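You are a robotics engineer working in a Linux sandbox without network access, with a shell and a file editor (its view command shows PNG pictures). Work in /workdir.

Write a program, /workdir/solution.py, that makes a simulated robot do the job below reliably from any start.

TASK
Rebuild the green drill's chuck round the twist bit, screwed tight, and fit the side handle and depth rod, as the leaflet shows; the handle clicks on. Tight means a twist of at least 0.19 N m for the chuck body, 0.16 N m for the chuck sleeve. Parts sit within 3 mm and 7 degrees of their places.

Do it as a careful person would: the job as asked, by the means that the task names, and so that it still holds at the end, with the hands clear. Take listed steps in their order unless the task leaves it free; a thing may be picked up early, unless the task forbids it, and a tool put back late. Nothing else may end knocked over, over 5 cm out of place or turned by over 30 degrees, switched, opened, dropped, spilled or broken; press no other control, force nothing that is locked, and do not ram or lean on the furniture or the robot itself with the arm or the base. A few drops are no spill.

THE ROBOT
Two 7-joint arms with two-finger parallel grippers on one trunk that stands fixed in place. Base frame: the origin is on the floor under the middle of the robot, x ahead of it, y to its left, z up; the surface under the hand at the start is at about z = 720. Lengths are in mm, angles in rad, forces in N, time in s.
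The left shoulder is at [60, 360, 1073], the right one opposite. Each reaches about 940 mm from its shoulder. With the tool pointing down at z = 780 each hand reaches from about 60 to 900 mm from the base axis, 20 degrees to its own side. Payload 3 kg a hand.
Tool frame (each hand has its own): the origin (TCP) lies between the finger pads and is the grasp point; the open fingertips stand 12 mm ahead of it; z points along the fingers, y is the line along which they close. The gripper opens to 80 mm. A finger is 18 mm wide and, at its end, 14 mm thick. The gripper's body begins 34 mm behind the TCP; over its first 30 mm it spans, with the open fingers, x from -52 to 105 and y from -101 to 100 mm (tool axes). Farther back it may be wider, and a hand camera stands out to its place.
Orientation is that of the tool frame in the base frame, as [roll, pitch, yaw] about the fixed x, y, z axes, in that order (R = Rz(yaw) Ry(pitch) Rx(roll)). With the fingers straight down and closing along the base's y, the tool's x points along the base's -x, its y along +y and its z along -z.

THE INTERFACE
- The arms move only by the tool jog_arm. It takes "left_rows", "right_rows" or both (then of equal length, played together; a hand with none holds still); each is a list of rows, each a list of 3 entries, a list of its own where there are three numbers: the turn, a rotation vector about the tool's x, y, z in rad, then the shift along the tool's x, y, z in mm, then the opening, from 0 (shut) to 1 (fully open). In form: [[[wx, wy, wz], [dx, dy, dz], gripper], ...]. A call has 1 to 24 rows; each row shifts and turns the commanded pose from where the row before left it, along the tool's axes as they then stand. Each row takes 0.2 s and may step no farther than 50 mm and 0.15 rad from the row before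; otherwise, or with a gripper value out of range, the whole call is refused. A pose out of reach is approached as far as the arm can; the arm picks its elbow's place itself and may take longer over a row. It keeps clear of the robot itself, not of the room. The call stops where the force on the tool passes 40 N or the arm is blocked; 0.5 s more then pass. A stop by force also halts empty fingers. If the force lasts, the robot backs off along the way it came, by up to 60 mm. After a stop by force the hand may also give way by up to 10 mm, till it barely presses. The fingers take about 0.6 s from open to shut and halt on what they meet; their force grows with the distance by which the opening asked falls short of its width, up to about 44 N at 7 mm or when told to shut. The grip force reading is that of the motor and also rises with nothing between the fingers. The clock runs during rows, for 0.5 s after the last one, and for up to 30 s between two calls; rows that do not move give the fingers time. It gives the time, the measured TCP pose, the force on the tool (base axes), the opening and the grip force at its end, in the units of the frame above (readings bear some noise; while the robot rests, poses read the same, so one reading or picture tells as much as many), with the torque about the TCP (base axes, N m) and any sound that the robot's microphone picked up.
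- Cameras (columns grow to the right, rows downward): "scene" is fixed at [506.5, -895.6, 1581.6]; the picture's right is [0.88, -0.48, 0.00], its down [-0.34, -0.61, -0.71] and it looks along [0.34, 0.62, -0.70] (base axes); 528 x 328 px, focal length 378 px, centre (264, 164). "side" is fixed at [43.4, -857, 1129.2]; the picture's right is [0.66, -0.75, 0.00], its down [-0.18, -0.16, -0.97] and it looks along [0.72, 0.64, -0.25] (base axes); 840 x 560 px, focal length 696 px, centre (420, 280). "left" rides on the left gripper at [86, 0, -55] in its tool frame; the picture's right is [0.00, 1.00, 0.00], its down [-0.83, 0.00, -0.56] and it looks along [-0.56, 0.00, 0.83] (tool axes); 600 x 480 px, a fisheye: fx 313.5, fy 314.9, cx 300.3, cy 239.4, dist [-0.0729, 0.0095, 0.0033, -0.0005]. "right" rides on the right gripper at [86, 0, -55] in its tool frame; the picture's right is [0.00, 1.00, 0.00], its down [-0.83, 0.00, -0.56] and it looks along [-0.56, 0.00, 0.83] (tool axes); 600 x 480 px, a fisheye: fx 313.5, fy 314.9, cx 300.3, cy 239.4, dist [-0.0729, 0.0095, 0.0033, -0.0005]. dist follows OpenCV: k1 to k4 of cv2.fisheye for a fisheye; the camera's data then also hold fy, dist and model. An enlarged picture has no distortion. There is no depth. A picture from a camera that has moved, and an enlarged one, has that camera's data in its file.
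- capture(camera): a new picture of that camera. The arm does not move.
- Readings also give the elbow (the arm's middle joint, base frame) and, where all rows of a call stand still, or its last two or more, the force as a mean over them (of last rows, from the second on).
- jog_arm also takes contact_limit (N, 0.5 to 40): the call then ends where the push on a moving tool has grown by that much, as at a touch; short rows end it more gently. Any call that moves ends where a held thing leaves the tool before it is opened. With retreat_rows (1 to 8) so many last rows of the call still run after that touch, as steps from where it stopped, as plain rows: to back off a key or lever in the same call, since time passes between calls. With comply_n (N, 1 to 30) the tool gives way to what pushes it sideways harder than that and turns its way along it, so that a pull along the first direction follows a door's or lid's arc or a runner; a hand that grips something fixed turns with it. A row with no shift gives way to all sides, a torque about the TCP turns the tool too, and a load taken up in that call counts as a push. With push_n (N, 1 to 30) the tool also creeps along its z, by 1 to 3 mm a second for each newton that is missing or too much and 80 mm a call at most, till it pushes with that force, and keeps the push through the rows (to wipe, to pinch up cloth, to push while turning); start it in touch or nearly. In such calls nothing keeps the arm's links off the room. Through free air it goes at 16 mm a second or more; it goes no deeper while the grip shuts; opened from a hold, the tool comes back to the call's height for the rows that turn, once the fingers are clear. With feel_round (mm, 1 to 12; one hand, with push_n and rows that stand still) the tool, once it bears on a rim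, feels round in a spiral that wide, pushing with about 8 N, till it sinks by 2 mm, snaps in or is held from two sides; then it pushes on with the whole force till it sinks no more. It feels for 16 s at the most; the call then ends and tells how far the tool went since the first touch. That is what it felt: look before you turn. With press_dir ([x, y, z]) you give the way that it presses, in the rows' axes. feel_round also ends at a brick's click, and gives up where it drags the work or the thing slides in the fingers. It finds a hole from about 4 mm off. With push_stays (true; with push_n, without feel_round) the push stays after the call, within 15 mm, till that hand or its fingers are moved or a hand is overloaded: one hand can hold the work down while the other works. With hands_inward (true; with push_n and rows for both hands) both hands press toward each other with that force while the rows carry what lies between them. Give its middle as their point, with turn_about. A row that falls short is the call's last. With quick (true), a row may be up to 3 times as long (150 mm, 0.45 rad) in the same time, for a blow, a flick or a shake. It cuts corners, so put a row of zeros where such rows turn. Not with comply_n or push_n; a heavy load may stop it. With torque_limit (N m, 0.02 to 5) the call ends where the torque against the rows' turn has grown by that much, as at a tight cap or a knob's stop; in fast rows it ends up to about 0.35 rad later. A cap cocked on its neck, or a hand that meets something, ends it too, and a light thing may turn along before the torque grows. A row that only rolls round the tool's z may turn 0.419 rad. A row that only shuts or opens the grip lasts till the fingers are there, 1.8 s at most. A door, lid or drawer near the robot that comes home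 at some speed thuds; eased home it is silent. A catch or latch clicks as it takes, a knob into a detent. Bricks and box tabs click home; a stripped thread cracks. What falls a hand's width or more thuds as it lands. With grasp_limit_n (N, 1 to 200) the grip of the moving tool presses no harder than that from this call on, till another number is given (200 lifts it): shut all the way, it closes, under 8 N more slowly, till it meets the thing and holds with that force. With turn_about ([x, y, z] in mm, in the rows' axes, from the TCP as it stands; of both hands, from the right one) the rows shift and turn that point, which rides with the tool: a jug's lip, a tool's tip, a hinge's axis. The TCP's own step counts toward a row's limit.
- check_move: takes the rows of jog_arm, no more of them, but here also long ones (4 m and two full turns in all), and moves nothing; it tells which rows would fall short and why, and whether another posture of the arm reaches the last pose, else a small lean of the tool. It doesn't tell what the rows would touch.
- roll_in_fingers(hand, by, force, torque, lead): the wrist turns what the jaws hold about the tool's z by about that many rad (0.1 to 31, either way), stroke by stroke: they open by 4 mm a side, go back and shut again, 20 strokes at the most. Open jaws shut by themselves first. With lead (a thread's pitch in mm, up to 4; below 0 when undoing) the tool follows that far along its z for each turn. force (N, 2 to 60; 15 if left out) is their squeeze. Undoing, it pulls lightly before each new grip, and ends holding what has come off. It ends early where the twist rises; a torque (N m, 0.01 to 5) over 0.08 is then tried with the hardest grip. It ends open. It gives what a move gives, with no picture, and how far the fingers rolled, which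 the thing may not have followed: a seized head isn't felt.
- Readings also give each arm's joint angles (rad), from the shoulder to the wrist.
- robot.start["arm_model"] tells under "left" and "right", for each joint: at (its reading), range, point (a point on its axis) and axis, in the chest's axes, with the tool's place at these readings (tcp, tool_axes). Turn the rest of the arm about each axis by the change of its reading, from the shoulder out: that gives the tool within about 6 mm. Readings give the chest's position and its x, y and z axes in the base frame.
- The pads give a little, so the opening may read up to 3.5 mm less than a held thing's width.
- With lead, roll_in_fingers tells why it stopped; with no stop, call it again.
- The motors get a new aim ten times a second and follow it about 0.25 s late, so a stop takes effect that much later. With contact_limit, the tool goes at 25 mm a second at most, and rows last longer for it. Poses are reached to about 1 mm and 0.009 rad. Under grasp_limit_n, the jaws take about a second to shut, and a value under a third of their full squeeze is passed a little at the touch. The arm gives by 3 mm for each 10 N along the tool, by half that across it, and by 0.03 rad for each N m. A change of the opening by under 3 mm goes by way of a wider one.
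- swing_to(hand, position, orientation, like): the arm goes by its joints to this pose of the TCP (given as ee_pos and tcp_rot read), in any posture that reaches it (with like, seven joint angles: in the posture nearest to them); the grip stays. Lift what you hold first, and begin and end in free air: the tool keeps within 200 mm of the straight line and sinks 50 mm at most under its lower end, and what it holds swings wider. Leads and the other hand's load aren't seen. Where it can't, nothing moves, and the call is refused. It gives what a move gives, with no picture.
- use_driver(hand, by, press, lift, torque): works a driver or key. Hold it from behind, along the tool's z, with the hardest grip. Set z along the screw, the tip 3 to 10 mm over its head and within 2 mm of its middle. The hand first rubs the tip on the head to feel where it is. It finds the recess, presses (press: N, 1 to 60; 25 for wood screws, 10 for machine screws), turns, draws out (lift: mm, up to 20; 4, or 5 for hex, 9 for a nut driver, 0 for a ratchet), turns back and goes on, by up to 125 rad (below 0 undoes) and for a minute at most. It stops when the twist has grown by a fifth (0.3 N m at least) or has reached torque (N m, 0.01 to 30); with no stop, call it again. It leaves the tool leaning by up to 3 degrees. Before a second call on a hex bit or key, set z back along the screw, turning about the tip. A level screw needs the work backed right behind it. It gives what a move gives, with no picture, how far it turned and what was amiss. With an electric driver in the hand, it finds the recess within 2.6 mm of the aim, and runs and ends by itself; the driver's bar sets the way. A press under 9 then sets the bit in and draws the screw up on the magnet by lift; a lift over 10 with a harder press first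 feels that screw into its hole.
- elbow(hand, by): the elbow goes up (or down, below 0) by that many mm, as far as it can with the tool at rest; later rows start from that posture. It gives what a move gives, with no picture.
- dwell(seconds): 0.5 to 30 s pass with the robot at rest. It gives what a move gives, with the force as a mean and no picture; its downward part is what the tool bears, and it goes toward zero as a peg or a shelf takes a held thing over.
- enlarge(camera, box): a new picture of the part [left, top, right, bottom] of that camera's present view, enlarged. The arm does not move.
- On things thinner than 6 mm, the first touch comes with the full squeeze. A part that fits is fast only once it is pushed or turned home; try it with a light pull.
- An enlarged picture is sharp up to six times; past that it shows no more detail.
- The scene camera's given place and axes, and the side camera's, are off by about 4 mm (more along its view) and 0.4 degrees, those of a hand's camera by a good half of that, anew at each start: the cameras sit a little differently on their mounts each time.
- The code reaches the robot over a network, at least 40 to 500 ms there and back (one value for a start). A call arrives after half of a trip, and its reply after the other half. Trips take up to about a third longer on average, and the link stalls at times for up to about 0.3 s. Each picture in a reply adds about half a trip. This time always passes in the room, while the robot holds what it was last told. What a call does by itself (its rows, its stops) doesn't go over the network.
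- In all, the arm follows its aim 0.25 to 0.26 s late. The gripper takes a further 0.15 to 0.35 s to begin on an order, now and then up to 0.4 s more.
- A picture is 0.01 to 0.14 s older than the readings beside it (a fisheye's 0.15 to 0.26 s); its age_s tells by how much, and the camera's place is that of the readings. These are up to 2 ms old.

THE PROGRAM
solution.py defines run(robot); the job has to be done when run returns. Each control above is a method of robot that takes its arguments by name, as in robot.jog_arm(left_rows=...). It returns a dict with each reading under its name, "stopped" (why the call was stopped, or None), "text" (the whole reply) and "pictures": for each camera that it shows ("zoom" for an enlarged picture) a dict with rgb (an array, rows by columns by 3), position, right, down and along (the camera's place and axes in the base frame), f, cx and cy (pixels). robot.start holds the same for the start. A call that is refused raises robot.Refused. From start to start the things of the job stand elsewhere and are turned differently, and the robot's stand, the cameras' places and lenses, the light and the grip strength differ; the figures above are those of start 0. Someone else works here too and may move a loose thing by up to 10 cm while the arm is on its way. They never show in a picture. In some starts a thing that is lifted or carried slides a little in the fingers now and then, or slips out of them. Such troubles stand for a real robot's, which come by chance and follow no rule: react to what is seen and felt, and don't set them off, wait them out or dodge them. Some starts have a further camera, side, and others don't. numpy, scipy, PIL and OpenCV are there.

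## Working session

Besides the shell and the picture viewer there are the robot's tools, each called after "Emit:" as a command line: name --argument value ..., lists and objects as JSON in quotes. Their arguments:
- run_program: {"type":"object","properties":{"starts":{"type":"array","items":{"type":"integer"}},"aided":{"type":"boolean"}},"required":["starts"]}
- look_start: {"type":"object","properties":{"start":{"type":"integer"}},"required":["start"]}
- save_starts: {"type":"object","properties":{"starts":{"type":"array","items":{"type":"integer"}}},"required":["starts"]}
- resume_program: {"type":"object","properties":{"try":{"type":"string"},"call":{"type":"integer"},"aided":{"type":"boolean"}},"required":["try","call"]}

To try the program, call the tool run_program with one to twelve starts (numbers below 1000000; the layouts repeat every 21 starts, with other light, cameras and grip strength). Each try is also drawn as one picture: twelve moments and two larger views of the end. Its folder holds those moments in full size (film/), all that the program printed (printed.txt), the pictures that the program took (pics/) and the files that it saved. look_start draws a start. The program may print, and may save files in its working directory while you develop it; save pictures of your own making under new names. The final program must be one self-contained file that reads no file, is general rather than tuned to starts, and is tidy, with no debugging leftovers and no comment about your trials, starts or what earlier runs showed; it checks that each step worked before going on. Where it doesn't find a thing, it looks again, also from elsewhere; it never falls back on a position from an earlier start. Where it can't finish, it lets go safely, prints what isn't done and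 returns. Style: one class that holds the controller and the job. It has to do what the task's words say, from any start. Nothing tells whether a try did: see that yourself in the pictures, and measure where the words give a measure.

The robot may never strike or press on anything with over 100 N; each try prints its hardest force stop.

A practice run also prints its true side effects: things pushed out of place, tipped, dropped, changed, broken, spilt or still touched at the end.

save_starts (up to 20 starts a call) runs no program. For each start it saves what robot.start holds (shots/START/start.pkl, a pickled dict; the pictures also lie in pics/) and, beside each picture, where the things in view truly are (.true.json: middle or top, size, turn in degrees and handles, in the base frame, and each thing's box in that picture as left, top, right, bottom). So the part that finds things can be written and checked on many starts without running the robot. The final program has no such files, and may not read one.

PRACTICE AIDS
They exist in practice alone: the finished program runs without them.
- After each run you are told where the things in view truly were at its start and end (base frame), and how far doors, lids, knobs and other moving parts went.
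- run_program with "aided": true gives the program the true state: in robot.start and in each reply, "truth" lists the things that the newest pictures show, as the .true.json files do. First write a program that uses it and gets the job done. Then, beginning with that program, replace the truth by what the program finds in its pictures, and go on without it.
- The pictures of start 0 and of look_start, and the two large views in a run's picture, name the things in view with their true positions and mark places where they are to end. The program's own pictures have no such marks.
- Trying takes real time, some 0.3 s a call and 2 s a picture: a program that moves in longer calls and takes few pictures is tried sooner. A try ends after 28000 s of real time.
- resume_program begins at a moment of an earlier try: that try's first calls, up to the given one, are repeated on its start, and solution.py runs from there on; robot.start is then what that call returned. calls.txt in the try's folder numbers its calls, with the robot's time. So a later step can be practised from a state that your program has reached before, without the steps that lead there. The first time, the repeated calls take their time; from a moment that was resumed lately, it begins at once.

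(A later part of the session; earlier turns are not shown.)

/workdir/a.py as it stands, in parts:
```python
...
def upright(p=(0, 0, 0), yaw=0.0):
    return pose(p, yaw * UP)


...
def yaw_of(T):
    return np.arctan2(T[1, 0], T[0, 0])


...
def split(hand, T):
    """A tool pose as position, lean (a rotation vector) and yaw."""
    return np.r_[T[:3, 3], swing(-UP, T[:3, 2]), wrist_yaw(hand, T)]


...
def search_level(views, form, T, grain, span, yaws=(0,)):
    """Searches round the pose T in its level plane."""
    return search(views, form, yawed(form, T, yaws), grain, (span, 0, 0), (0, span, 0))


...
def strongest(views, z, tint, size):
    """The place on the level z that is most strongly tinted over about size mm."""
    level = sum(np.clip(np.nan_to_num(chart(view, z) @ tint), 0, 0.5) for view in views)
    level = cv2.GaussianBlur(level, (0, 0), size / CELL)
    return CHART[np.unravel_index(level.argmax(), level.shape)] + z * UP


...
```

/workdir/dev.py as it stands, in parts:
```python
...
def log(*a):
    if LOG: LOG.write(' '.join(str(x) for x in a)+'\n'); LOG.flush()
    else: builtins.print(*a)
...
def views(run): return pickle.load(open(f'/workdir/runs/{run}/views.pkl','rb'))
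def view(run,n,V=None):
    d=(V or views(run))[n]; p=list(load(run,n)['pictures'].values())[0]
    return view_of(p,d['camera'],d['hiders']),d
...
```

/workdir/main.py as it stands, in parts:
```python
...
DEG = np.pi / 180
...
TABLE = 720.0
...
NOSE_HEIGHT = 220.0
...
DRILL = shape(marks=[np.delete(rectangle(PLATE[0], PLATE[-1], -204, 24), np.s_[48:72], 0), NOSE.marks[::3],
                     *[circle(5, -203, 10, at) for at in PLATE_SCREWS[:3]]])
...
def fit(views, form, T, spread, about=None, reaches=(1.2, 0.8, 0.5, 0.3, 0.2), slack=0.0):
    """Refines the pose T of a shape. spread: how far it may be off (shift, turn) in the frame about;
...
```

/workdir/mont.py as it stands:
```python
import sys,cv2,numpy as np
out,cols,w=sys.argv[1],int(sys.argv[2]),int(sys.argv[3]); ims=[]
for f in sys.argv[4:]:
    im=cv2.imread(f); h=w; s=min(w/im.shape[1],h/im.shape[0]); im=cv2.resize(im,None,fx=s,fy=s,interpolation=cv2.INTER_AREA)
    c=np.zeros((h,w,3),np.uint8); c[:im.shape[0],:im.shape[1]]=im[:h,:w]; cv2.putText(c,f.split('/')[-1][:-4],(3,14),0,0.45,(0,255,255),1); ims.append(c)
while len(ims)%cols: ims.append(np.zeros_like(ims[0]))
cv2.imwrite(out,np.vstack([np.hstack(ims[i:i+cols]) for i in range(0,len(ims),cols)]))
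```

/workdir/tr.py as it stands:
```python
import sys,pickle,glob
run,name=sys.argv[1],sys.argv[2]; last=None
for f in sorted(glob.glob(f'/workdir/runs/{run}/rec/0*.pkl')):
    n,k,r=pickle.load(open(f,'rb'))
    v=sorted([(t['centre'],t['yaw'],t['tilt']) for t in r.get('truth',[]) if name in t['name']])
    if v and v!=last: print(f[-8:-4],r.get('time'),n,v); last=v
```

Emit:
run_program --starts '[65,67,70,72,75,76,78,79,80,82]' --aided true

```text
start 65: the program ran to its end; ended at 773 s after 422 calls; force stops 0; side effects: none; picture: runs/035_start65/film.png
truly, at the start (base frame, mm): chuck jaw middle [775.0, 181.0, 761.0], turned -90.0 degrees; chuck jaw middle [775.0, 131.0, 761.0], turned -90.0 degrees; chuck jaw middle [775.0, 81.0, 761.0], turned -90.0 degrees; lacing twist bit middle [825.0, 130.0, 772.0], turned -90.0 degrees; depth rod middle [825.0, 70.0, 787.0], turned -90.0 degrees; side handle middle [656.0, -33.0, 735.0], turned -60.0 degrees; chuck body middle [663.0, -268.0, 736.0], turned 67.0 degrees; chuck sleeve middle [787.0, -377.0, 738.0], turned -50.0 degrees
truly, at the end (base frame, mm): chuck jaw middle [782.0, -122.0, 978.0], turned 73.0 degrees; chuck jaw middle [772.0, -132.0, 978.0], turned -167.0 degrees; chuck jaw middle [785.0, -136.0, 978.0], turned -47.0 degrees; lacing twist bit middle [780.0, -130.0, 1009.0], turned -58.0 degrees; depth rod middle [779.0, -170.0, 969.0], turned -30.0 degrees; side handle middle [781.0, -85.0, 933.0], turned -91.0 degrees; chuck body middle [780.0, -130.0, 961.0], turned 73.0 degrees; chuck sleeve middle [780.0, -130.0, 974.0], turned -37.0 degrees
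#76 t=0 Trouble: the chuck body is not where it was.
#422 t=772.8 The chuck is rebuilt and tight; the side handle and the depth rod are on.

start 67: the program ran to its end; ended at 1083 s after 542 calls; force stops 0; side effects: none; picture: runs/035_start67/film.png
truly, at the start (base frame, mm): chuck jaw middle [775.0, 231.0, 761.0], turned -90.0 degrees; chuck jaw middle [775.0, 181.0, 761.0], turned -90.0 degrees; chuck jaw middle [775.0, 131.0, 761.0], turned -90.0 degrees; lacing twist bit middle [825.0, 180.0, 772.0], turned -90.0 degrees; depth rod middle [825.0, 120.0, 787.0], turned -90.0 degrees; side handle middle [647.0, -77.0, 735.0], turned -56.0 degrees; chuck body middle [797.0, -317.0, 736.0], turned 0.0 degrees; chuck sleeve middle [882.0, -126.0, 738.0], turned 10.0 degrees; spare burr middle [825.0, 240.0, 756.0], turned -90.0 degrees
truly, at the end (base frame, mm): chuck jaw middle [784.0, -73.0, 978.0], turned 63.0 degrees; chuck jaw middle [771.0, -81.0, 978.0], turned -178.0 degrees; chuck jaw middle [784.0, -87.0, 978.0], turned -57.0 degrees; lacing twist bit middle [780.0, -80.0, 1009.0], turned -37.0 degrees; depth rod middle [780.0, -120.0, 969.0], turned -12.0 degrees; side handle middle [780.0, -35.0, 933.0], turned -90.0 degrees; chuck body middle [780.0, -80.0, 961.0], turned -57.0 degrees; chuck sleeve middle [780.0, -80.0, 974.0], turned 18.0 degrees
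#321 t=0 Trouble: the chuck sleeve is not where it was.
#341 t=686.2 Trouble: the chuck sleeve had to be drawn into the open.
#542 t=1082.7 The chuck is rebuilt and tight; the side handle and the depth rod are on.

start 70: the program ran to its end; ended at 762 s after 402 calls; force stops 0; side effects: none; picture: runs/035_start70/film.png
truly, at the start (base frame, mm): chuck jaw middle [775.0, 281.0, 761.0], turned -90.0 degrees; chuck jaw middle [775.0, 231.0, 761.0], turned -90.0 degrees; chuck jaw middle [775.0, 181.0, 761.0], turned -90.0 degrees; lacing twist bit middle [825.0, 230.0, 772.0], turned -90.0 degrees; depth rod middle [825.0, 170.0, 787.0], turned -90.0 degrees; side handle middle [710.0, 183.0, 735.0], turned -86.0 degrees; chuck body middle [782.0, -368.0, 736.0], turned -106.0 degrees; chuck sleeve middle [666.0, -340.0, 738.0], turned 73.0 degrees; spare burr middle [825.0, 290.0, 756.0], turned -90.0 degrees
truly, at the end (base frame, mm): chuck jaw middle [788.0, -28.0, 978.0], turned 14.0 degrees; chuck jaw middle [774.0, -24.0, 978.0], turned 134.0 degrees; chuck jaw middle [778.0, -38.0, 978.0], turned -106.0 degrees; lacing twist bit middle [780.0, -29.0, 1009.0], turned -37.0 degrees; depth rod middle [779.0, -70.0, 969.0], turned -10.0 degrees; side handle middle [781.0, 15.0, 933.0], turned -91.0 degrees; chuck body middle [780.0, -30.0, 961.0], turned -106.0 degrees; chuck sleeve middle [780.0, -30.0, 973.0], turned 47.0 degrees
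#54 t=0 Trouble: the side handle is not where it was.
#402 t=761.7 The chuck is rebuilt and tight; the side handle and the depth rod are on.

start 72: the program ran to its end; ended at 740 s after 397 calls; force stops 0; side effects: none; picture: runs/035_start72/film.png
truly, at the start (base frame, mm): chuck jaw middle [775.0, 281.0, 761.0], turned -90.0 degrees; chuck jaw middle [775.0, 231.0, 761.0], turned -90.0 degrees; chuck jaw middle [775.0, 181.0, 761.0], turned -90.0 degrees; lacing twist bit middle [825.0, 230.0, 772.0], turned -90.0 degrees; depth rod middle [825.0, 170.0, 787.0], turned -90.0 degrees; side handle middle [633.0, 77.0, 735.0], turned 51.0 degrees; chuck body middle [702.0, -246.0, 736.0], turned 17.0 degrees; chuck sleeve middle [637.0, -434.0, 738.0], turned 91.0 degrees; spare burr middle [825.0, 290.0, 756.0], turned -90.0 degrees
truly, at the end (base frame, mm): chuck jaw middle [788.0, -27.0, 978.0], turned 18.0 degrees; chuck jaw middle [773.0, -24.0, 978.0], turned 137.0 degrees; chuck jaw middle [778.0, -38.0, 978.0], turned -102.0 degrees; lacing twist bit middle [780.0, -30.0, 1009.0], turned -32.0 degrees; depth rod middle [781.0, -70.0, 969.0], turned -17.0 degrees; side handle middle [779.0, 15.0, 933.0], turned -89.0 degrees; chuck body middle [780.0, -30.0, 961.0], turned 18.0 degrees; chuck sleeve middle [780.0, -30.0, 973.0], turned -30.0 degrees
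#397 t=740.1 The chuck is rebuilt and tight; the side handle and the depth rod are on.

start 75: the program ran to its end; ended at 849 s after 419 calls; force stops 0; side effects: none; picture: runs/035_start75/film.png
truly, at the start (base frame, mm): chuck jaw middle [775.0, 181.0, 761.0], turned -90.0 degrees; chuck jaw middle [775.0, 131.0, 761.0], turned -90.0 degrees; chuck jaw middle [775.0, 81.0, 761.0], turned -90.0 degrees; lacing twist bit middle [825.0, 130.0, 772.0], turned -90.0 degrees; depth rod middle [825.0, 70.0, 787.0], turned -90.0 degrees; side handle middle [636.0, -136.0, 735.0], turned 127.0 degrees; chuck body middle [753.0, -532.0, 736.0], turned 97.0 degrees; chuck sleeve middle [594.0, -376.0, 738.0], turned -44.0 degrees; spare burr middle [825.0, 190.0, 756.0], turned -90.0 degrees
truly, at the end (base frame, mm): chuck jaw middle [778.0, -122.0, 978.0], turned 103.0 degrees; chuck jaw middle [774.0, -135.0, 978.0], turned -136.0 degrees; chuck jaw middle [788.0, -132.0, 978.0], turned -18.0 degrees; lacing twist bit middle [780.0, -130.0, 1009.0], turned -56.0 degrees; depth rod middle [780.0, -170.0, 969.0], turned -30.0 degrees; side handle middle [780.0, -85.0, 933.0], turned -90.0 degrees; chuck body middle [780.0, -130.0, 961.0], turned 104.0 degrees; chuck sleeve middle [780.0, -130.0, 973.0], turned -131.0 degrees
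#60 t=0 Trouble: the chuck body is not where it was.
#419 t=848.5 The chuck is rebuilt and tight; the side handle and the depth rod are on.

start 76: the program ran to its end; ended at 737 s after 389 calls; force stops 0; side effects: none; picture: runs/035_start76/film.png
truly, at the start (base frame, mm): chuck jaw middle [775.0, 231.0, 761.0], turned -90.0 degrees; chuck jaw middle [775.0, 181.0, 761.0], turned -90.0 degrees; chuck jaw middle [775.0, 131.0, 761.0], turned -90.0 degrees; lacing twist bit middle [825.0, 180.0, 772.0], turned -90.0 degrees; depth rod middle [825.0, 120.0, 787.0], turned -90.0 degrees; side handle middle [660.0, 17.0, 735.0], turned 107.0 degrees; chuck body middle [631.0, -243.0, 736.0], turned -27.0 degrees; chuck sleeve middle [757.0, -411.0, 738.0], turned -129.0 degrees
truly, at the end (base frame, mm): chuck jaw middle [779.0, -71.0, 978.0], turned 93.0 degrees; chuck jaw middle [773.0, -85.0, 978.0], turned -147.0 degrees; chuck jaw middle [787.0, -84.0, 978.0], turned -26.0 degrees; lacing twist bit middle [780.0, -80.0, 1009.0], turned -37.0 degrees; depth rod middle [780.0, -120.0, 969.0], turned -21.0 degrees; side handle middle [780.0, -35.0, 933.0], turned -90.0 degrees; chuck body middle [780.0, -80.0, 961.0], turned -27.0 degrees; chuck sleeve middle [780.0, -80.0, 973.0], turned 44.0 degrees
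#389 t=737.4 The chuck is rebuilt and tight; the side handle and the depth rod are on.

start 78: the program ran to its end; ended at 1298 s after 687 calls; force stops 0; side effects: none; picture: runs/035_start78/film.png
truly, at the start (base frame, mm): chuck jaw middle [775.0, 281.0, 761.0], turned -90.0 degrees; chuck jaw middle [775.0, 231.0, 761.0], turned -90.0 degrees; chuck jaw middle [775.0, 181.0, 761.0], turned -90.0 degrees; lacing twist bit middle [825.0, 230.0, 772.0], turned -90.0 degrees; depth rod middle [825.0, 170.0, 787.0], turned -90.0 degrees; side handle middle [665.0, 262.0, 735.0], turned 130.0 degrees; chuck body middle [701.0, -249.0, 736.0], turned 173.0 degrees; chuck sleeve middle [637.0, -325.0, 738.0], turned 10.0 degrees
truly, at the end (base frame, mm): chuck jaw middle [788.0, -29.0, 978.0], turned 9.0 degrees; chuck jaw middle [775.0, -23.0, 978.0], turned 129.0 degrees; chuck jaw middle [777.0, -37.0, 978.0], turned -112.0 degrees; lacing twist bit middle [780.0, -30.0, 1009.0], turned -42.0 degrees; depth rod middle [781.0, -70.0, 969.0], turned 19.0 degrees; side handle middle [779.0, 15.0, 933.0], turned -89.0 degrees; chuck body middle [780.0, -30.0, 961.0], turned 128.0 degrees; chuck sleeve middle [780.0, -30.0, 973.0], turned -124.0 degrees
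#89 t=126.8 Trouble: the chuck body slipped out of the fingers.
#285 t=505.4 Trouble: the chuck sleeve slipped out of the fingers.
#426 t=0 Trouble: the depth rod does not go in.
#451 t=851.5 Trouble: the depth rod does not stay in its place.
#487 t=927.4 Trouble: the depth rod slipped out of the fingers.
#612 t=0 Trouble: the depth rod is nowhere to be seen.
#625 t=1185.1 Trouble: the right hand fell short of its aim.
#627 t=1187.8 Trouble: the right hand fell short of its aim.
#687 t=1298.0 The chuck is rebuilt and tight; the side handle and the depth rod are on.

start 79: the program ran to its end; ended at 1639 s after 738 calls; force stops 0; side effects: none; picture: runs/035_start79/film.png
truly, at the start (base frame, mm): chuck jaw middle [775.0, 181.0, 761.0], turned -90.0 degrees; chuck jaw middle [775.0, 131.0, 761.0], turned -90.0 degrees; chuck jaw middle [775.0, 81.0, 761.0], turned -90.0 degrees; lacing twist bit middle [825.0, 130.0, 772.0], turned -90.0 degrees; depth rod middle [825.0, 70.0, 787.0], turned -90.0 degrees; side handle middle [671.0, 128.0, 735.0], turned 105.0 degrees; chuck body middle [631.0, -190.0, 736.0], turned -43.0 degrees; chuck sleeve middle [765.0, -365.0, 738.0], turned -19.0 degrees; spare burr middle [825.0, 190.0, 756.0], turned -90.0 degrees
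truly, at the end (base frame, mm): chuck jaw middle [775.0, 181.0, 761.0], turned -90.0 degrees; chuck jaw middle [775.0, 131.0, 761.0], turned -90.0 degrees; chuck jaw middle [775.0, 81.0, 761.0], turned -90.0 degrees; lacing twist bit middle [825.0, 130.0, 772.0], turned -90.0 degrees; depth rod middle [825.0, 70.0, 787.0], turned -90.0 degrees; side handle middle [779.0, -85.0, 933.0], turned -89.0 degrees; chuck body middle [170.0, -105.0, 64.0], turned -141.0 degrees; chuck sleeve middle [765.0, -365.0, 738.0], turned -19.0 degrees
#58 t=0 Trouble: the chuck body is not where it was.
#79 t=135.8 Trouble: the chuck body slipped out of the fingers.
#102 t=180.3 Trouble: the chuck body had to be moved into the open.
#124 t=223.9 Trouble: the chuck body slipped out of the fingers.
#248 t=0 Trouble: the chuck body is nowhere to be seen.
#366 t=0 Trouble: the chuck body is nowhere to be seen.
#484 t=0 Trouble: the chuck body is nowhere to be seen.
#609 t=0 Trouble: the chuck body is nowhere to be seen.
#737 t=0 Trouble: the chuck body is nowhere to be seen.
#738 t=1638.7 Not fitted: chuck body, chuck jaw, twist bit, chuck sleeve, depth rod; the chuck body is nowhere to be seen.

start 80: the program ran to its end; ended at 922 s after 479 calls; force stops 0; side effects: none; picture: runs/035_start80/film.png
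truly, at the start (base frame, mm): chuck jaw middle [775.0, 281.0, 761.0], turned -90.0 degrees; chuck jaw middle [775.0, 231.0, 761.0], turned -90.0 degrees; chuck jaw middle [775.0, 181.0, 761.0], turned -90.0 degrees; lacing twist bit middle [825.0, 230.0, 772.0], turned -90.0 degrees; depth rod middle [825.0, 170.0, 787.0], turned -90.0 degrees; side handle middle [654.0, 251.0, 735.0], turned 164.0 degrees; chuck body middle [639.0, -261.0, 736.0], turned 17.0 degrees; chuck sleeve middle [789.0, -290.0, 738.0], turned -114.0 degrees
truly, at the end (base frame, mm): chuck jaw middle [787.0, -27.0, 978.0], turned 22.0 degrees; chuck jaw middle [774.0, -25.0, 978.0], turned 142.0 degrees; chuck jaw middle [779.0, -38.0, 978.0], turned -98.0 degrees; lacing twist bit middle [780.0, -30.0, 1009.0], turned -51.0 degrees; depth rod middle [776.0, -70.0, 969.0], turned -23.0 degrees; side handle middle [784.0, 15.0, 933.0], turned -95.0 degrees; chuck body middle [780.0, -30.0, 961.0], turned 22.0 degrees; chuck sleeve middle [780.0, -30.0, 973.0], turned -102.0 degrees
#193 t=347.6 Trouble: the chuck jaw does not come between the fingers.
#235 t=444.6 Trouble: the chuck jaw slipped out of the fingers.
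#276 t=526.0 Trouble: the chuck jaw slipped out of the fingers.
#479 t=921.9 The chuck is rebuilt and tight; the side handle and the depth rod are on.

start 82: the program ran to its end; ended at 919 s after 404 calls; force stops 0; side effects: none; picture: runs/035_start82/film.png
truly, at the start (base frame, mm): chuck jaw middle [775.0, 231.0, 761.0], turned -90.0 degrees; chuck jaw middle [775.0, 181.0, 761.0], turned -90.0 degrees; chuck jaw middle [775.0, 131.0, 761.0], turned -90.0 degrees; lacing twist bit middle [825.0, 180.0, 772.0], turned -90.0 degrees; depth rod middle [825.0, 120.0, 787.0], turned -90.0 degrees; side handle middle [630.0, -24.0, 735.0], turned 120.0 degrees; chuck body middle [584.0, -280.0, 736.0], turned -53.0 degrees; chuck sleeve middle [779.0, -388.0, 738.0], turned 49.0 degrees
truly, at the end (base frame, mm): chuck jaw middle [783.0, -72.0, 978.0], turned 68.0 degrees; chuck jaw middle [771.0, -81.0, 978.0], turned -172.0 degrees; chuck jaw middle [785.0, -86.0, 978.0], turned -51.0 degrees; lacing twist bit middle [780.0, -80.0, 1009.0], turned -42.0 degrees; depth rod middle [779.0, -120.0, 969.0], turned -19.0 degrees; side handle middle [781.0, -35.0, 933.0], turned -91.0 degrees; chuck body middle [780.0, -80.0, 961.0], turned -52.0 degrees; chuck sleeve middle [780.0, -80.0, 973.0], turned 67.0 degrees
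#123 t=254.4 Trouble: the chuck jaw slipped out of the fingers.
#404 t=918.7 The chuck is rebuilt and tight; the side handle and the depth rod are on.
```

```bash
cd /workdir; python tr.py 035_start80 handle | head -30; sed -n '25,62p' runs/035_start80/log.txt | cut -c1-220
```

```text
0001 1.5 jog_arm [([654.0, 251.0, 735.0], 164.0, 0)]
0040 47.3 jog_arm [([653.0, 251.0, 779.0], 164.0, 0)]
0044 55.2 jog_arm [([663.0, 42.0, 1020.0], -101.0, 1)]
0045 57.8 jog_arm [([786.0, 15.0, 987.0], -95.0, 0)]
0046 59.6 jog_arm [([783.0, 15.0, 961.0], -95.0, 1)]
0047 60.4 jog_arm [([784.0, 15.0, 960.0], -95.0, 0)]
0048 62.9 jog_arm [([784.0, 16.0, 939.0], -96.0, 6)]
0052 65.8 jog_arm [([785.0, 16.0, 937.0], -96.0, 6)]
0054 68.6 jog_arm [([784.0, 15.0, 933.0], -95.0, 0)]
#32 t=36.6 travel<park  right=16 p=[478.8 -379.6 1034.0] F=[0.2 -0.2 0.3] Mz=0.0 w=79.8  
#33 t=39.7 travel<take  left=12 p=[612.2 261.5 768.2] F=[0.2 0.8 -0.2] Mz=-0.04 w=79.8  
  fit 36 take HANDLE [610.22 263.25 719.7 ] yaw163.9 tilt0.0 share=0.87 err[-0.3 -0.3 -0.3] true yaw164.0 tilt0 z[720.0, 750.0]
#37 t=42.0 settle<take  left=1 cl=8 p=[611.6 262.8 768.2] F=[0.5 -0.3 0.2] Mz=-0.01 w=79.8  
#38 t=44.0 take<fetch  left=7 cl=5 p=[612.4 263.1 737.2] F=[0.4 -0.3 -0.8] Mz=0.04 w=79.8  
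#39 t=45.7 grip<take  left=1 grasp_limit_n=200 p=[612.4 262.9 737.4] F=[-0.1 0.8 1.7] Mz=0.01 w=57.6  
#40 t=47.3 fetch<fit_handle  left=5 p=[611.9 263.5 781.4] F=[0.3 0.4 -0.9] Mz=0.03 w=57.6  
  fit 43 refit_hold HANDLE [609.66 264.15 763.26] yaw163.7 tilt0.3 share=0.89 err[ 0.   0.5 -0.6] true yaw164.0 tilt0 z[764.0, 794.0]
  fit 43 refit_hold HANDLE [609.89 264.27 769.21] yaw163.6 tilt2.0 share=0.33 err[-0.2  0.5  6.6] true yaw164.0 tilt0 z[764.0, 794.0]
  fit 43 refit_hold HANDLE [609.6  264.17 763.3 ] yaw163.7 tilt0.2 share=0.88 err[-0.   0.5 -0.6] true yaw164.0 tilt0 z[764.0, 794.0]
  fit 43 refit_hold HANDLE [609.66 264.15 763.26] yaw163.7 tilt0.3 share=0.89 err[ 0.   0.5 -0.6] true yaw164.0 tilt0 z[764.0, 794.0]
  fit 43 refit_hold HANDLE [609.69 264.14 763.23] yaw163.7 tilt0.3 share=0.89 err[ 0.   0.5 -0.6] true yaw164.0 tilt0 z[764.0, 794.0]
  fit 43 refit_hold HANDLE [610.06 264.08 759.73] yaw163.5 tilt1.5 share=0.43 err[ 0.8  0.2 -5.5] true yaw164.0 tilt0 z[764.0, 794.0]
  fit 43 refit_hold HANDLE [609.56 264.22 746.48] yaw163.8 tilt2.1 share=0.38 err[  0.5   0.4 -19.3] true yaw164.0 tilt0 z[764.0, 794.0]
  fit 43 refit_hold HANDLE [609.84 264.12 746.09] yaw163.2 tilt2.3 share=0.42 err[  0.7  -0.1 -19.8] true yaw164.0 tilt0 z[764.0, 794.0]
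  fit 43 refit_hold HANDLE [609.91 264.11 746.09] yaw163.5 tilt1.2 share=0.43 err[  0.6   0.1 -18.9] true yaw164.0 tilt0 z[764.0, 794.0]
#44 t=55.2 travel<carry  left=24 p=[654.7 0.0 1021.5] F=[0.2 0.1 -1.0] Mz=-0.02 w=57.6  
#45 t=57.8 travel<carry  left=10 p=[782.3 -28.0 989.3] F=[-0.3 0.5 -1.4] Mz=-0.02 w=57.6  
#46 t=59.6 settle<insert  left=6 cl=8 p=[779.4 -28.2 963.8] F=[0.5 -0.2 -1.2] Mz=0.03 w=57.6  
#47 t=60.4 settle<insert  left=1 cl=8 p=[780.5 -27.8 962.0] F=[-0.1 -0.3 -1.4] Mz=0.05 w=57.6  
#48 t=62.9 insert<fit_handle  left=10 cl=3 p=[779.9 -27.0 946.1] F=[0.4 -3.0 -0.4] Mz=0.04 w=57.6  stopped in row 10: CONTACT
  fit 51 square HANDLE [779.64 -30.47 928.12] yaw-96.4 tilt5.2 share=0.80 err[ 0.7 -0.3 -0.1] true yaw-96.0 tilt6 z[914.0, 964.0]
#52 t=65.8 press<fit_handle  left=4 push_n=10 p=[780.4 -27.2 944.5] F=[-2.1 -2.3 7.7] Mz=-0.02 w=57.6  
#53 t=67.2 press<fit_handle  left=4 push_n=15 p=[780.3 -27.4 943.7] F=[-4.9 -1.6 12.0] Mz=0.02 w=57.6  
#54 t=68.6 press<fit_handle  left=4 push_n=30 p=[780.5 -27.3 931.7] F=[-7.2 -0.5 21.8] Mz=-0.07 w=58.1  heard: snap
#55 t=70.6 grip<let_go  left=1 grasp_limit_n=200 p=[780.5 -27.3 931.5] F=[-0.7 1.1 -0.3] Mz=0.04 w=77.7  
#56 t=72.4 lift<let_go  left=6 p=[780.1 -25.7 960.1] F=[0.0 0.5 -0.4] Mz=-0.01 w=77.7  
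  fit 59 sits HANDLE [780.04 -30.02 917.12] yaw-95.6 tilt0.1 share=0.62 err[ 0.5 -0.  -0.8] true yaw-95.0 tilt0 z[918.0, 948.0]
  plan chuck body right grip 0 at [ 639. -260.  747.    0.    0.    0.   -0.] to [780. -30. 976.   0.   0.   0.  -0.] True 0.39 0.41 cpu1.2
#60 t=80.6 travel<park  left=24 p=[480.4 377.0 1033.9] F=[0.0 -0.6 0.2] Mz=0.02 w=77.7  
#61 t=81.4 travel<park  left=1 p=[478.9 379.3 1035.0] F=[-0.8 -0.3 0.2] Mz=-0.02 w=77.7  
#62 t=84.5 travel<take  right=12 p=[639.8 -260.1 778.6] F=[-0.5 0.0 -0.6] Mz=-0.01 w=52.2  
  fit 64 take BODY [ 638.42 -260.84  719.87] yaw0.0 tilt0.0 share=0.83 err[-0.6  0.2  0.4] true yaw17.0 tilt0 z[720.0, 753.0]
#65 t=86.6 settle<take  right=1 cl=8 p=[638.9 -260.1 779.8] F=[0.3 -0.2 -0.1] Mz=-0.06 w=52.2  
#66 t=87.4 settle<take  right=1 cl=8 p=[637.9 -260.7 778.7] F=[-0.1 -0.2 -0.1] Mz=0.01 w=52.2  
#67 t=89.3 take<fetch  right=7 cl=5 p=[638.6 -260.2 747.7] F=[0.1 0.0 0.0] Mz=-0.02 w=52.2  
#68 t=91.2 grip<take  right=1 grasp_limit_n=200 p=[638.4 -260.4 747.7] F=[-0.1 -0.4 -0.2] Mz=0.0 w=30.6  
#69 t=92.8 fetch<set_body  right=5 p=[638.5 -261.0 792.7] F=[-0.3 0.1 -1.6] Mz=-0.01 w=30.6  
```

```bash
cd /workdir; awk '/^#7[0-9] /{p=1} /^#130 /{exit} p' runs/035_start79/log.txt | cut -c1-230 | head -70; python tr.py 035_start79 body | tail -22
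```

```text
#72 t=123.7 settle<take  right=1 cl=8 p=[665.9 -277.9 778.7] F=[0.4 -0.6 -0.8] Mz=0.01 w=52.0  
#73 t=124.7 settle<take  right=1 cl=8 p=[665.4 -279.0 778.9] F=[-0.7 -0.2 -0.1] Mz=0.02 w=52.0  
#74 t=127.0 take<fetch  right=7 cl=5 p=[664.7 -278.1 746.7] F=[0.5 0.1 -0.2] Mz=0.01 w=52.0  
#75 t=128.9 grip<take  right=1 grasp_limit_n=200 p=[664.8 -278.3 746.9] F=[1.1 -1.1 0.6] Mz=0.0 w=30.7  
#76 t=130.7 fetch<set_body  right=5 p=[664.2 -278.3 791.5] F=[0.3 -0.1 -2.3] Mz=-0.02 w=30.7  
  fit 78 refit_hold BODY [ 665.36 -277.68  763.6 ] yaw22.3 tilt0.4 share=0.97 err[ 0.2  0.3 -0.9] true yaw-40.0 tilt0 z[765.0, 798.0]
#79 t=135.8 travel<carry  right=17 p=[657.6 -150.1 1012.4] F=[-0.4 -0.1 0.3] Mz=0.04 w=0.0  heard: thud | stopped in row 10: the held thing left the tool; the commanded pose is now the measured one
>>> 79 Trouble: the chuck body slipped out of the fingers.
#80 t=137.2 grip<back_off  right=1 grasp_limit_n=200 p=[656.9 -149.5 1012.8] F=[-0.5 -0.8 0.2] Mz=-0.02 w=10.1  
#81 t=139.3 travel<look_over  right=6 p=[558.4 -150.0 933.4] F=[-0.1 -0.3 -0.8] Mz=-0.02 w=0.0  
#84 t=144.1 travel<near_views  right=8 p=[659.3 -273.8 807.2] F=[0.3 0.5 0.0] Mz=0.01 w=80.2  
#87 t=150.4 travel<near_views  right=18 p=[659.2 -274.4 807.4] F=[0.3 -0.4 0.2] Mz=0.01 w=80.2  
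  fit 89 <genexpr> BODY [ 658.39 -258.93  740.55] yaw-96.8 tilt99.9 share=0.61 err[-0.5 -0.1 -0.3] true yaw16.0 tilt101 z[710.0, 766.0]
  plan chuck body right grip 12 at [ 656. -275.  741.    0.    0.    0.   -0.] to [647.  17. 741.   0.   0.   0. -23.] False 1.41 1.37 cpu1.8
#90 t=158.8 travel<take  right=18 p=[656.0 -274.7 773.1] F=[-0.5 -0.1 0.0] Mz=0.03 w=54.0 cpu2.2 
  fit 92 take BODY [ 658.65 -259.05  740.42] yaw-98.5 tilt99.9 share=0.72 err[-0.8 -0.1 -0.4] true yaw16.0 tilt101 z[710.0, 766.0]
#93 t=161.8 settle<take  right=1 cl=8 p=[656.3 -274.5 773.3] F=[-0.3 0.6 0.2] Mz=0.0 w=54.0  
#94 t=162.8 settle<take  right=1 cl=8 p=[656.2 -274.7 773.3] F=[0.2 -1.1 -0.6] Mz=0.0 w=54.0  
#95 t=165.0 take<fetch  right=7 cl=5 p=[656.4 -276.2 740.6] F=[0.7 0.7 1.1] Mz=-0.02 w=54.0  
#96 t=167.2 grip<take  right=1 grasp_limit_n=200 p=[656.2 -276.1 741.5] F=[0.1 0.0 2.1] Mz=0.0 w=33.1  
#97 t=169.0 fetch<set_body  right=5 p=[655.8 -276.5 786.2] F=[-0.4 0.0 -1.3] Mz=0.0 w=33.1  
#98 t=172.2 travel<carry  right=11 p=[648.1 17.6 785.7] F=[0.4 0.3 -1.6] Mz=-0.03 w=33.2  
#99 t=174.6 set_down<fetch  right=8 cl=4 p=[646.3 16.8 747.2] F=[-0.2 -0.2 -1.7] Mz=0.0 w=33.2  
#100 t=177.4 set_down<fetch  right=15 cl=2 p=[646.4 17.2 741.5] F=[-1.4 -0.2 -1.9] Mz=0.02 w=33.2  stopped in row 10: CONTACT
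#101 t=178.7 grip<let_go  right=1 grasp_limit_n=200 p=[646.5 17.3 741.3] F=[-0.1 -0.7 -0.8] Mz=-0.02 w=54.1  
#102 t=180.3 lift<let_go  right=4 p=[646.2 17.0 773.8] F=[0.6 0.3 0.4] Mz=-0.01 w=54.1  
>>> 102 Trouble: the chuck body had to be moved into the open.
#103 t=181.8 grip<back_off  right=1 grasp_limit_n=200 p=[646.2 17.0 773.6] F=[0.1 -0.3 -0.2] Mz=-0.02 w=63.9  
#104 t=186.4 travel<park  right=18 p=[478.9 -380.2 1033.5] F=[0.6 0.3 -0.5] Mz=0.0 w=63.9  
#105 t=190.1 travel<look_over  left=14 p=[545.2 16.9 934.4] F=[0.3 -0.2 0.6] Mz=-0.02 w=0.0  
#108 t=194.4 travel<near_views  left=6 p=[604.8 22.7 807.0] F=[-1.2 -0.1 -0.5] Mz=-0.01 w=79.4  
#111 t=200.7 travel<near_views  left=18 p=[605.0 23.5 806.7] F=[0.4 -0.5 0.3] Mz=0.02 w=79.4  
  fit 113 <genexpr> BODY [607.08  37.39 740.3 ] yaw-91.0 tilt99.9 share=0.71 err[-0.2 -0.9 -0.5] true yaw-23.0 tilt101 z[710.0, 766.0]
  plan chuck body left grip 1 at [607.  11. 739.  52.  -1.   0. -91.] to [ 777. -129.  975.   -8.  -47.    0.  -10.] True 1.19 0.67 cpu0.3
#114 t=206.3 travel<take  left=11 p=[606.6 11.8 770.6] F=[0.4 0.4 -0.5] Mz=-0.01 w=52.6  
  fit 116 take BODY [607.09  36.82 740.49] yaw89.2 tilt99.9 share=0.60 err[-0.1 -1.4 -0.4] true yaw-23.0 tilt101 z[710.0, 766.0]
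#117 t=209.2 settle<take  left=1 cl=8 p=[605.9 11.1 770.9] F=[0.8 0.0 0.1] Mz=0.01 w=52.6  
#118 t=210.3 settle<take  left=1 cl=8 p=[607.1 10.8 770.8] F=[0.4 -0.1 -0.9] Mz=0.03 w=52.6  
#119 t=212.5 take<fetch  left=7 cl=5 p=[607.0 10.9 739.2] F=[-0.7 -0.6 0.2] Mz=0.01 w=52.6  
#120 t=214.1 grip<take  left=1 grasp_limit_n=200 p=[606.9 11.0 739.2] F=[0.7 0.2 -0.2] Mz=0.03 w=30.0  
#121 t=215.9 fetch<set_body  left=5 p=[606.6 10.7 784.0] F=[-0.2 -0.3 -2.5] Mz=0.0 w=30.0  
  fit 123 refit_hold BODY [607.3   37.26 781.96] yaw88.7 tilt101.7 share=0.59 err[-0.2  0.1 -3.4] true yaw-23.0 tilt101 z[754.0, 811.0]
  fit 123 refit_hold BODY [606.87  36.32 791.42] yaw89.5 tilt100.3 share=0.42 err[-0.2 -0.9  6.5] true yaw-23.0 tilt101 z[754.0, 811.0]
  fit 123 refit_hold BODY [606.8   37.69 784.28] yaw89.0 tilt99.6 share=0.82 err[-0.3  0.4 -0.5] true yaw-23.0 tilt101 z[754.0, 811.0]
  fit 123 refit_hold BODY [606.79  37.66 784.23] yaw88.5 tilt101.6 share=0.80 err[-0.3  0.5 -1.1] true yaw-23.0 tilt101 z[754.0, 811.0]
  fit 123 refit_hold BODY [606.82  37.61 784.04] yaw88.6 tilt101.9 share=0.82 err[-0.4  0.5 -1.4] true yaw-23.0 tilt101 z[754.0, 811.0]
  fit 123 refit_hold BODY [607.25  37.11 781.61] yaw87.6 tilt104.7 share=0.66 err[-0.   0.2 -4.6] true yaw-23.0 tilt101 z[754.0, 811.0]
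  fit 123 refit_hold BODY [607.91  36.92 777.74] yaw85.6 tilt105.7 share=0.58 err[ 0.3  0.  -8.7] true yaw-23.0 tilt101 z[754.0, 811.0]
  fit 123 refit_hold BODY [607.08  36.13 773.27] yaw89.5 tilt105.1 share=0.51 err[ -0.3  -0.8 -13. ] true yaw-23.0 tilt101 z[754.0, 811.0]
  fit 123 refit_hold BODY [607.21  36.76 769.38] yaw87.9 tilt105.1 share=0.47 err[ -0.1  -0.2 -16.9] true yaw-23.0 tilt101 z[754.0, 811.0]
#124 t=223.9 travel<carry  left=24 p=[644.7 -112.8 1009.7] F=[0.4 0.2 -0.2] Mz=0.0 w=0.0  heard: thud thud
>>> 124 Trouble: the chuck body slipped out of the fingers.
#125 t=225.3 grip<back_off  left=1 grasp_limit_n=200 p=[644.8 -112.9 1009.9] F=[-0.5 -0.7 1.1] Mz=-0.01 w=10.0  heard: thud
#126 t=229.9 travel<park  left=18 p=[479.9 378.6 1035.8] F=[-0.8 0.3 -0.4] Mz=0.01 w=10.0  
#127 t=233.0 travel<look_over  right=11 p=[550.3 -112.0 933.5] F=[-0.2 -1.5 -0.9] Mz=-0.02 w=0.0  
0001 1.5 jog_arm [([631.0, -190.0, 736.0], -43.0, 0)]
0055 94.6 jog_arm [([648.0, -233.0, 736.0], -40.0, 0)]
0056 96.2 jog_arm [([665.0, -278.0, 736.0], -40.0, 0)]
0075 128.9 jog_arm [([665.0, -278.0, 737.0], -40.0, 0)]
0076 130.7 jog_arm [([665.0, -278.0, 781.0], -40.0, 0)]
0079 135.8 jog_arm [([657.0, -275.0, 738.0], 16.0, 101)]
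0096 167.2 jog_arm [([657.0, -276.0, 739.0], 0.0, 91)]
0097 169.0 jog_arm [([656.0, -277.0, 784.0], 0.0, 91)]
0098 172.2 jog_arm [([649.0, 17.0, 783.0], -21.0, 91)]
0099 174.6 jog_arm [([647.0, 17.0, 745.0], -23.0, 90)]
0100 177.4 jog_arm [([647.0, 17.0, 740.0], -23.0, 90)]
0101 178.7 jog_arm [([619.0, 21.0, 738.0], -13.0, 101)]
0102 180.3 jog_arm [([607.0, 22.0, 738.0], -23.0, 101)]
0121 215.9 jog_arm [([607.0, 21.0, 783.0], -23.0, 101)]
0122 217.2 dwell [([607.0, 21.0, 782.0], -23.0, 101)]
0124 223.9 jog_arm [([301.0, 80.0, 58.0], 121.0, 66)]
0125 225.3 jog_arm [([171.0, -104.0, 64.0], -141.0, 100)]
0126 229.9 jog_arm [([170.0, -105.0, 64.0], -141.0, 100)]
```

```bash
cd /workdir; grep -h "fit.* DRILL\|fit.*NOSE" runs/035_start80/log.txt; grep "fit.* DRILL" runs/0[23]*/log.txt | sed 's/.*runs.//; s/log.txt.*DRILL//' | awk '{print}' | cut -c1-90 | column -c 200; ls runs/035_start80/ov | head -20; python mont.py tmp/m.png 2 600 runs/035_start80/ov/*DRILL*
```

```text
  fit 16 find_fixtures DRILL [777.64 -30.48 940.  ] yaw-95.5 tilt0.0 share=0.68 
  fit 31 look_closely NOSE [780.22 -30.02 939.63] yaw-95.5 tilt0.0 share=0.89 
0005_calibrate_X0.jpg
0005_calibrate_X1.jpg
0010_calibrate_X0.jpg
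0010_calibrate_X1.jpg
0016_find_fixtures_DRILL0.jpg
0016_find_fixtures_DRILL1.jpg
0016_find_fixtures_LEAFLET0.jpg
0016_find_fixtures_RACK0.jpg
0017_spot_HANDLE0.jpg
0018_spot_HANDLE0.jpg
0019_spot_HANDLE0.jpg
0020_spot_BODY0.jpg
0021_spot_SLEEVE0.jpg
0022_spot_HANDLE0.jpg
0027_look_closely_RACK0.jpg
0027_look_closely_RACK1.jpg
0031_look_closely_NOSE0.jpg
0036_take_HANDLE0.jpg
0036_take_HANDLE1.jpg
0043_refit_hold_HANDLE0.jpgbash: column: command not found
```

View /workdir/tmp/m.png

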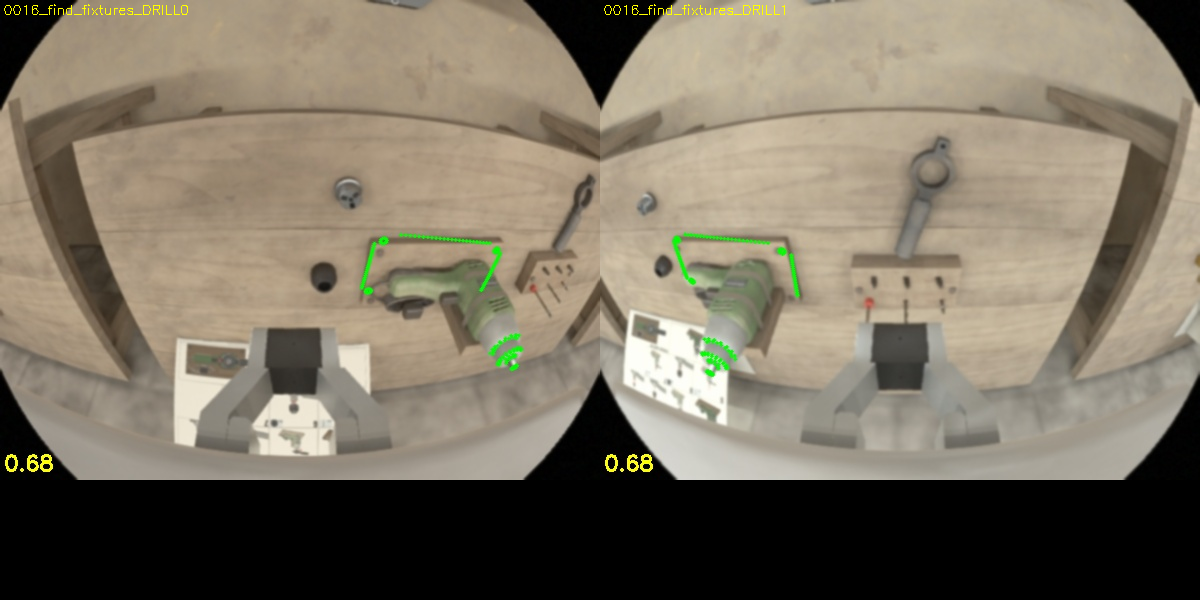

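```bash
cd /workdir; cat > d1.py <<'E'
from dev import *
import re
for r in sorted(glob.glob('runs/0[23]*')):
    try: V=views(r[5:]); L=[l for l in open(r+'/log.txt') if 'find_fixtures DRILL' in l][-1]
    except Exception: continue
    n=int(L.split()[1]); ks=[k for k in V if k<=n and 'survey' in V[k]['stack'] and 'calibrate' not in V[k]['stack']][-2:]
    try: vs=[view(r[5:],k,V)[0] for k in ks]
    except Exception as e: continue
    near=strongest(vs,TABLE+50,(-1,1,0),25)
    d0=search_level(vs,DRILL,upright((*near[:2],TABLE+NOSE_HEIGHT)),5,90,range(-110,-69,5))
    d1,s1=fit(vs,DRILL,d0,(5,5,0,0,0,.1),reaches=(5,4,3,2))
    d2=search_level(vs,DRILL,d0,2,12,range(-8,9))
    d3,s3=fit(vs,DRILL,d2,(5,5,0,0,0,.1),reaches=(3,2,2))
    print(r[5:],'%.1f | %.1f %.2f | %.1f %.1f %.2f'%(yaw_of(d0)/DEG,yaw_of(d1)/DEG,s1,yaw_of(d2)/DEG,yaw_of(d3)/DEG,s3),d3[:2,3],flush=True)
E
python d1.py > tmp/o1; wc -l tmp/o1; awk '{d=$4+90; e=$8+90; if (d>0.6||d<-0.6||e>0.6||e<-0.6||$9<0.8) print}' tmp/o1
```

```text
50 tmp/o1
021_start20 -90.0 | -89.7 0.79 | -89.0 -89.6 0.79 [779.34 -31.47]
021_start4 -90.0 | -89.8 0.75 | -90.0 -89.8 0.75 [779.15 -80.07]
022_start25 -90.0 | -89.7 0.77 | -90.0 -89.7 0.78 [778.37 -79.91]
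022_start4 -90.0 | -89.9 0.74 | -91.0 -89.9 0.75 [779.7  -80.12]
023_start13 -90.0 | -89.7 0.69 | -90.0 -89.9 0.73 [780.26 -83.52]
023_start16 -90.0 | -89.9 0.77 | -90.0 -89.8 0.77 [ 780.42 -131.17]
023_start4 -90.0 | -89.8 0.76 | -90.0 -89.8 0.76 [779.64 -80.08]
025_start44 -90.0 | -89.6 0.79 | -90.0 -89.6 0.78 [ 779.21 -130.45]
025_start50 -90.0 | -89.8 0.71 | -90.0 -89.8 0.72 [779.77 -31.3 ]
025_start51 -90.0 | -89.7 0.77 | -89.0 -89.7 0.77 [779.26 -31.63]
025_start59 -90.0 | -89.7 0.84 | -90.0 -89.3 0.84 [776.19 -29.86]
026_start48 -90.0 | -89.7 0.74 | -89.0 -89.7 0.78 [ 779.47 -128.45]
026_start54 -90.0 | -89.9 0.78 | -90.0 -89.9 0.78 [ 779.46 -130.6 ]
028_start60 -90.0 | -89.8 0.78 | -90.0 -89.8 0.78 [ 778.84 -132.22]
028_start68 -90.0 | -90.2 0.78 | -90.0 -90.2 0.78 [ 779.56 -131.38]
028_start69 -90.0 | -89.6 0.76 | -90.0 -89.6 0.77 [ 778.22 -131.01]
028_start71 -90.0 | -90.0 0.78 | -90.0 -90.0 0.77 [780.46 -31.42]
032_start69 -90.0 | -89.6 0.77 | -90.0 -89.6 0.78 [ 778.25 -131.42]
032_start74 -90.0 | -89.8 0.78 | -89.0 -89.7 0.78 [ 780.27 -130.96]
033_start68 -90.0 | -90.2 0.78 | -90.0 -90.2 0.78 [ 779.88 -131.15]
033_start69 -90.0 | -89.5 0.78 | -90.0 -89.6 0.78 [ 778.21 -130.81]
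033_start77 -90.0 | -89.9 0.78 | -90.0 -89.7 0.78 [ 779.46 -132.86]
034_start68 -90.0 | -90.3 0.78 | -90.0 -90.3 0.78 [ 780.28 -131.59]
034_start69 -90.0 | -89.7 0.75 | -90.0 -89.7 0.75 [ 778.52 -131.18]
035_start65 -90.0 | -89.8 0.76 | -90.0 -89.9 0.76 [ 780.61 -130.28]
035_start67 -90.0 | -89.8 0.76 | -90.0 -89.8 0.76 [779.2  -81.47]
035_start72 -90.0 | -89.7 0.79 | -90.0 -89.7 0.79 [778.78 -30.56]
035_start75 -90.0 | -89.9 0.79 | -90.0 -90.0 0.79 [ 780.51 -130.41]
035_start76 -90.0 | -89.8 0.79 | -91.0 -89.8 0.78 [780.42 -81.34]
035_start78 -90.0 | -88.8 0.71 | -90.0 -88.9 0.72 [779.03 -30.1 ]
035_start79 -90.0 | -89.8 0.72 | -90.0 -89.5 0.77 [ 779.35 -130.17]
035_start80 -95.0 | -95.5 0.68 | -89.0 -89.6 0.69 [779.05 -29.7 ]
```

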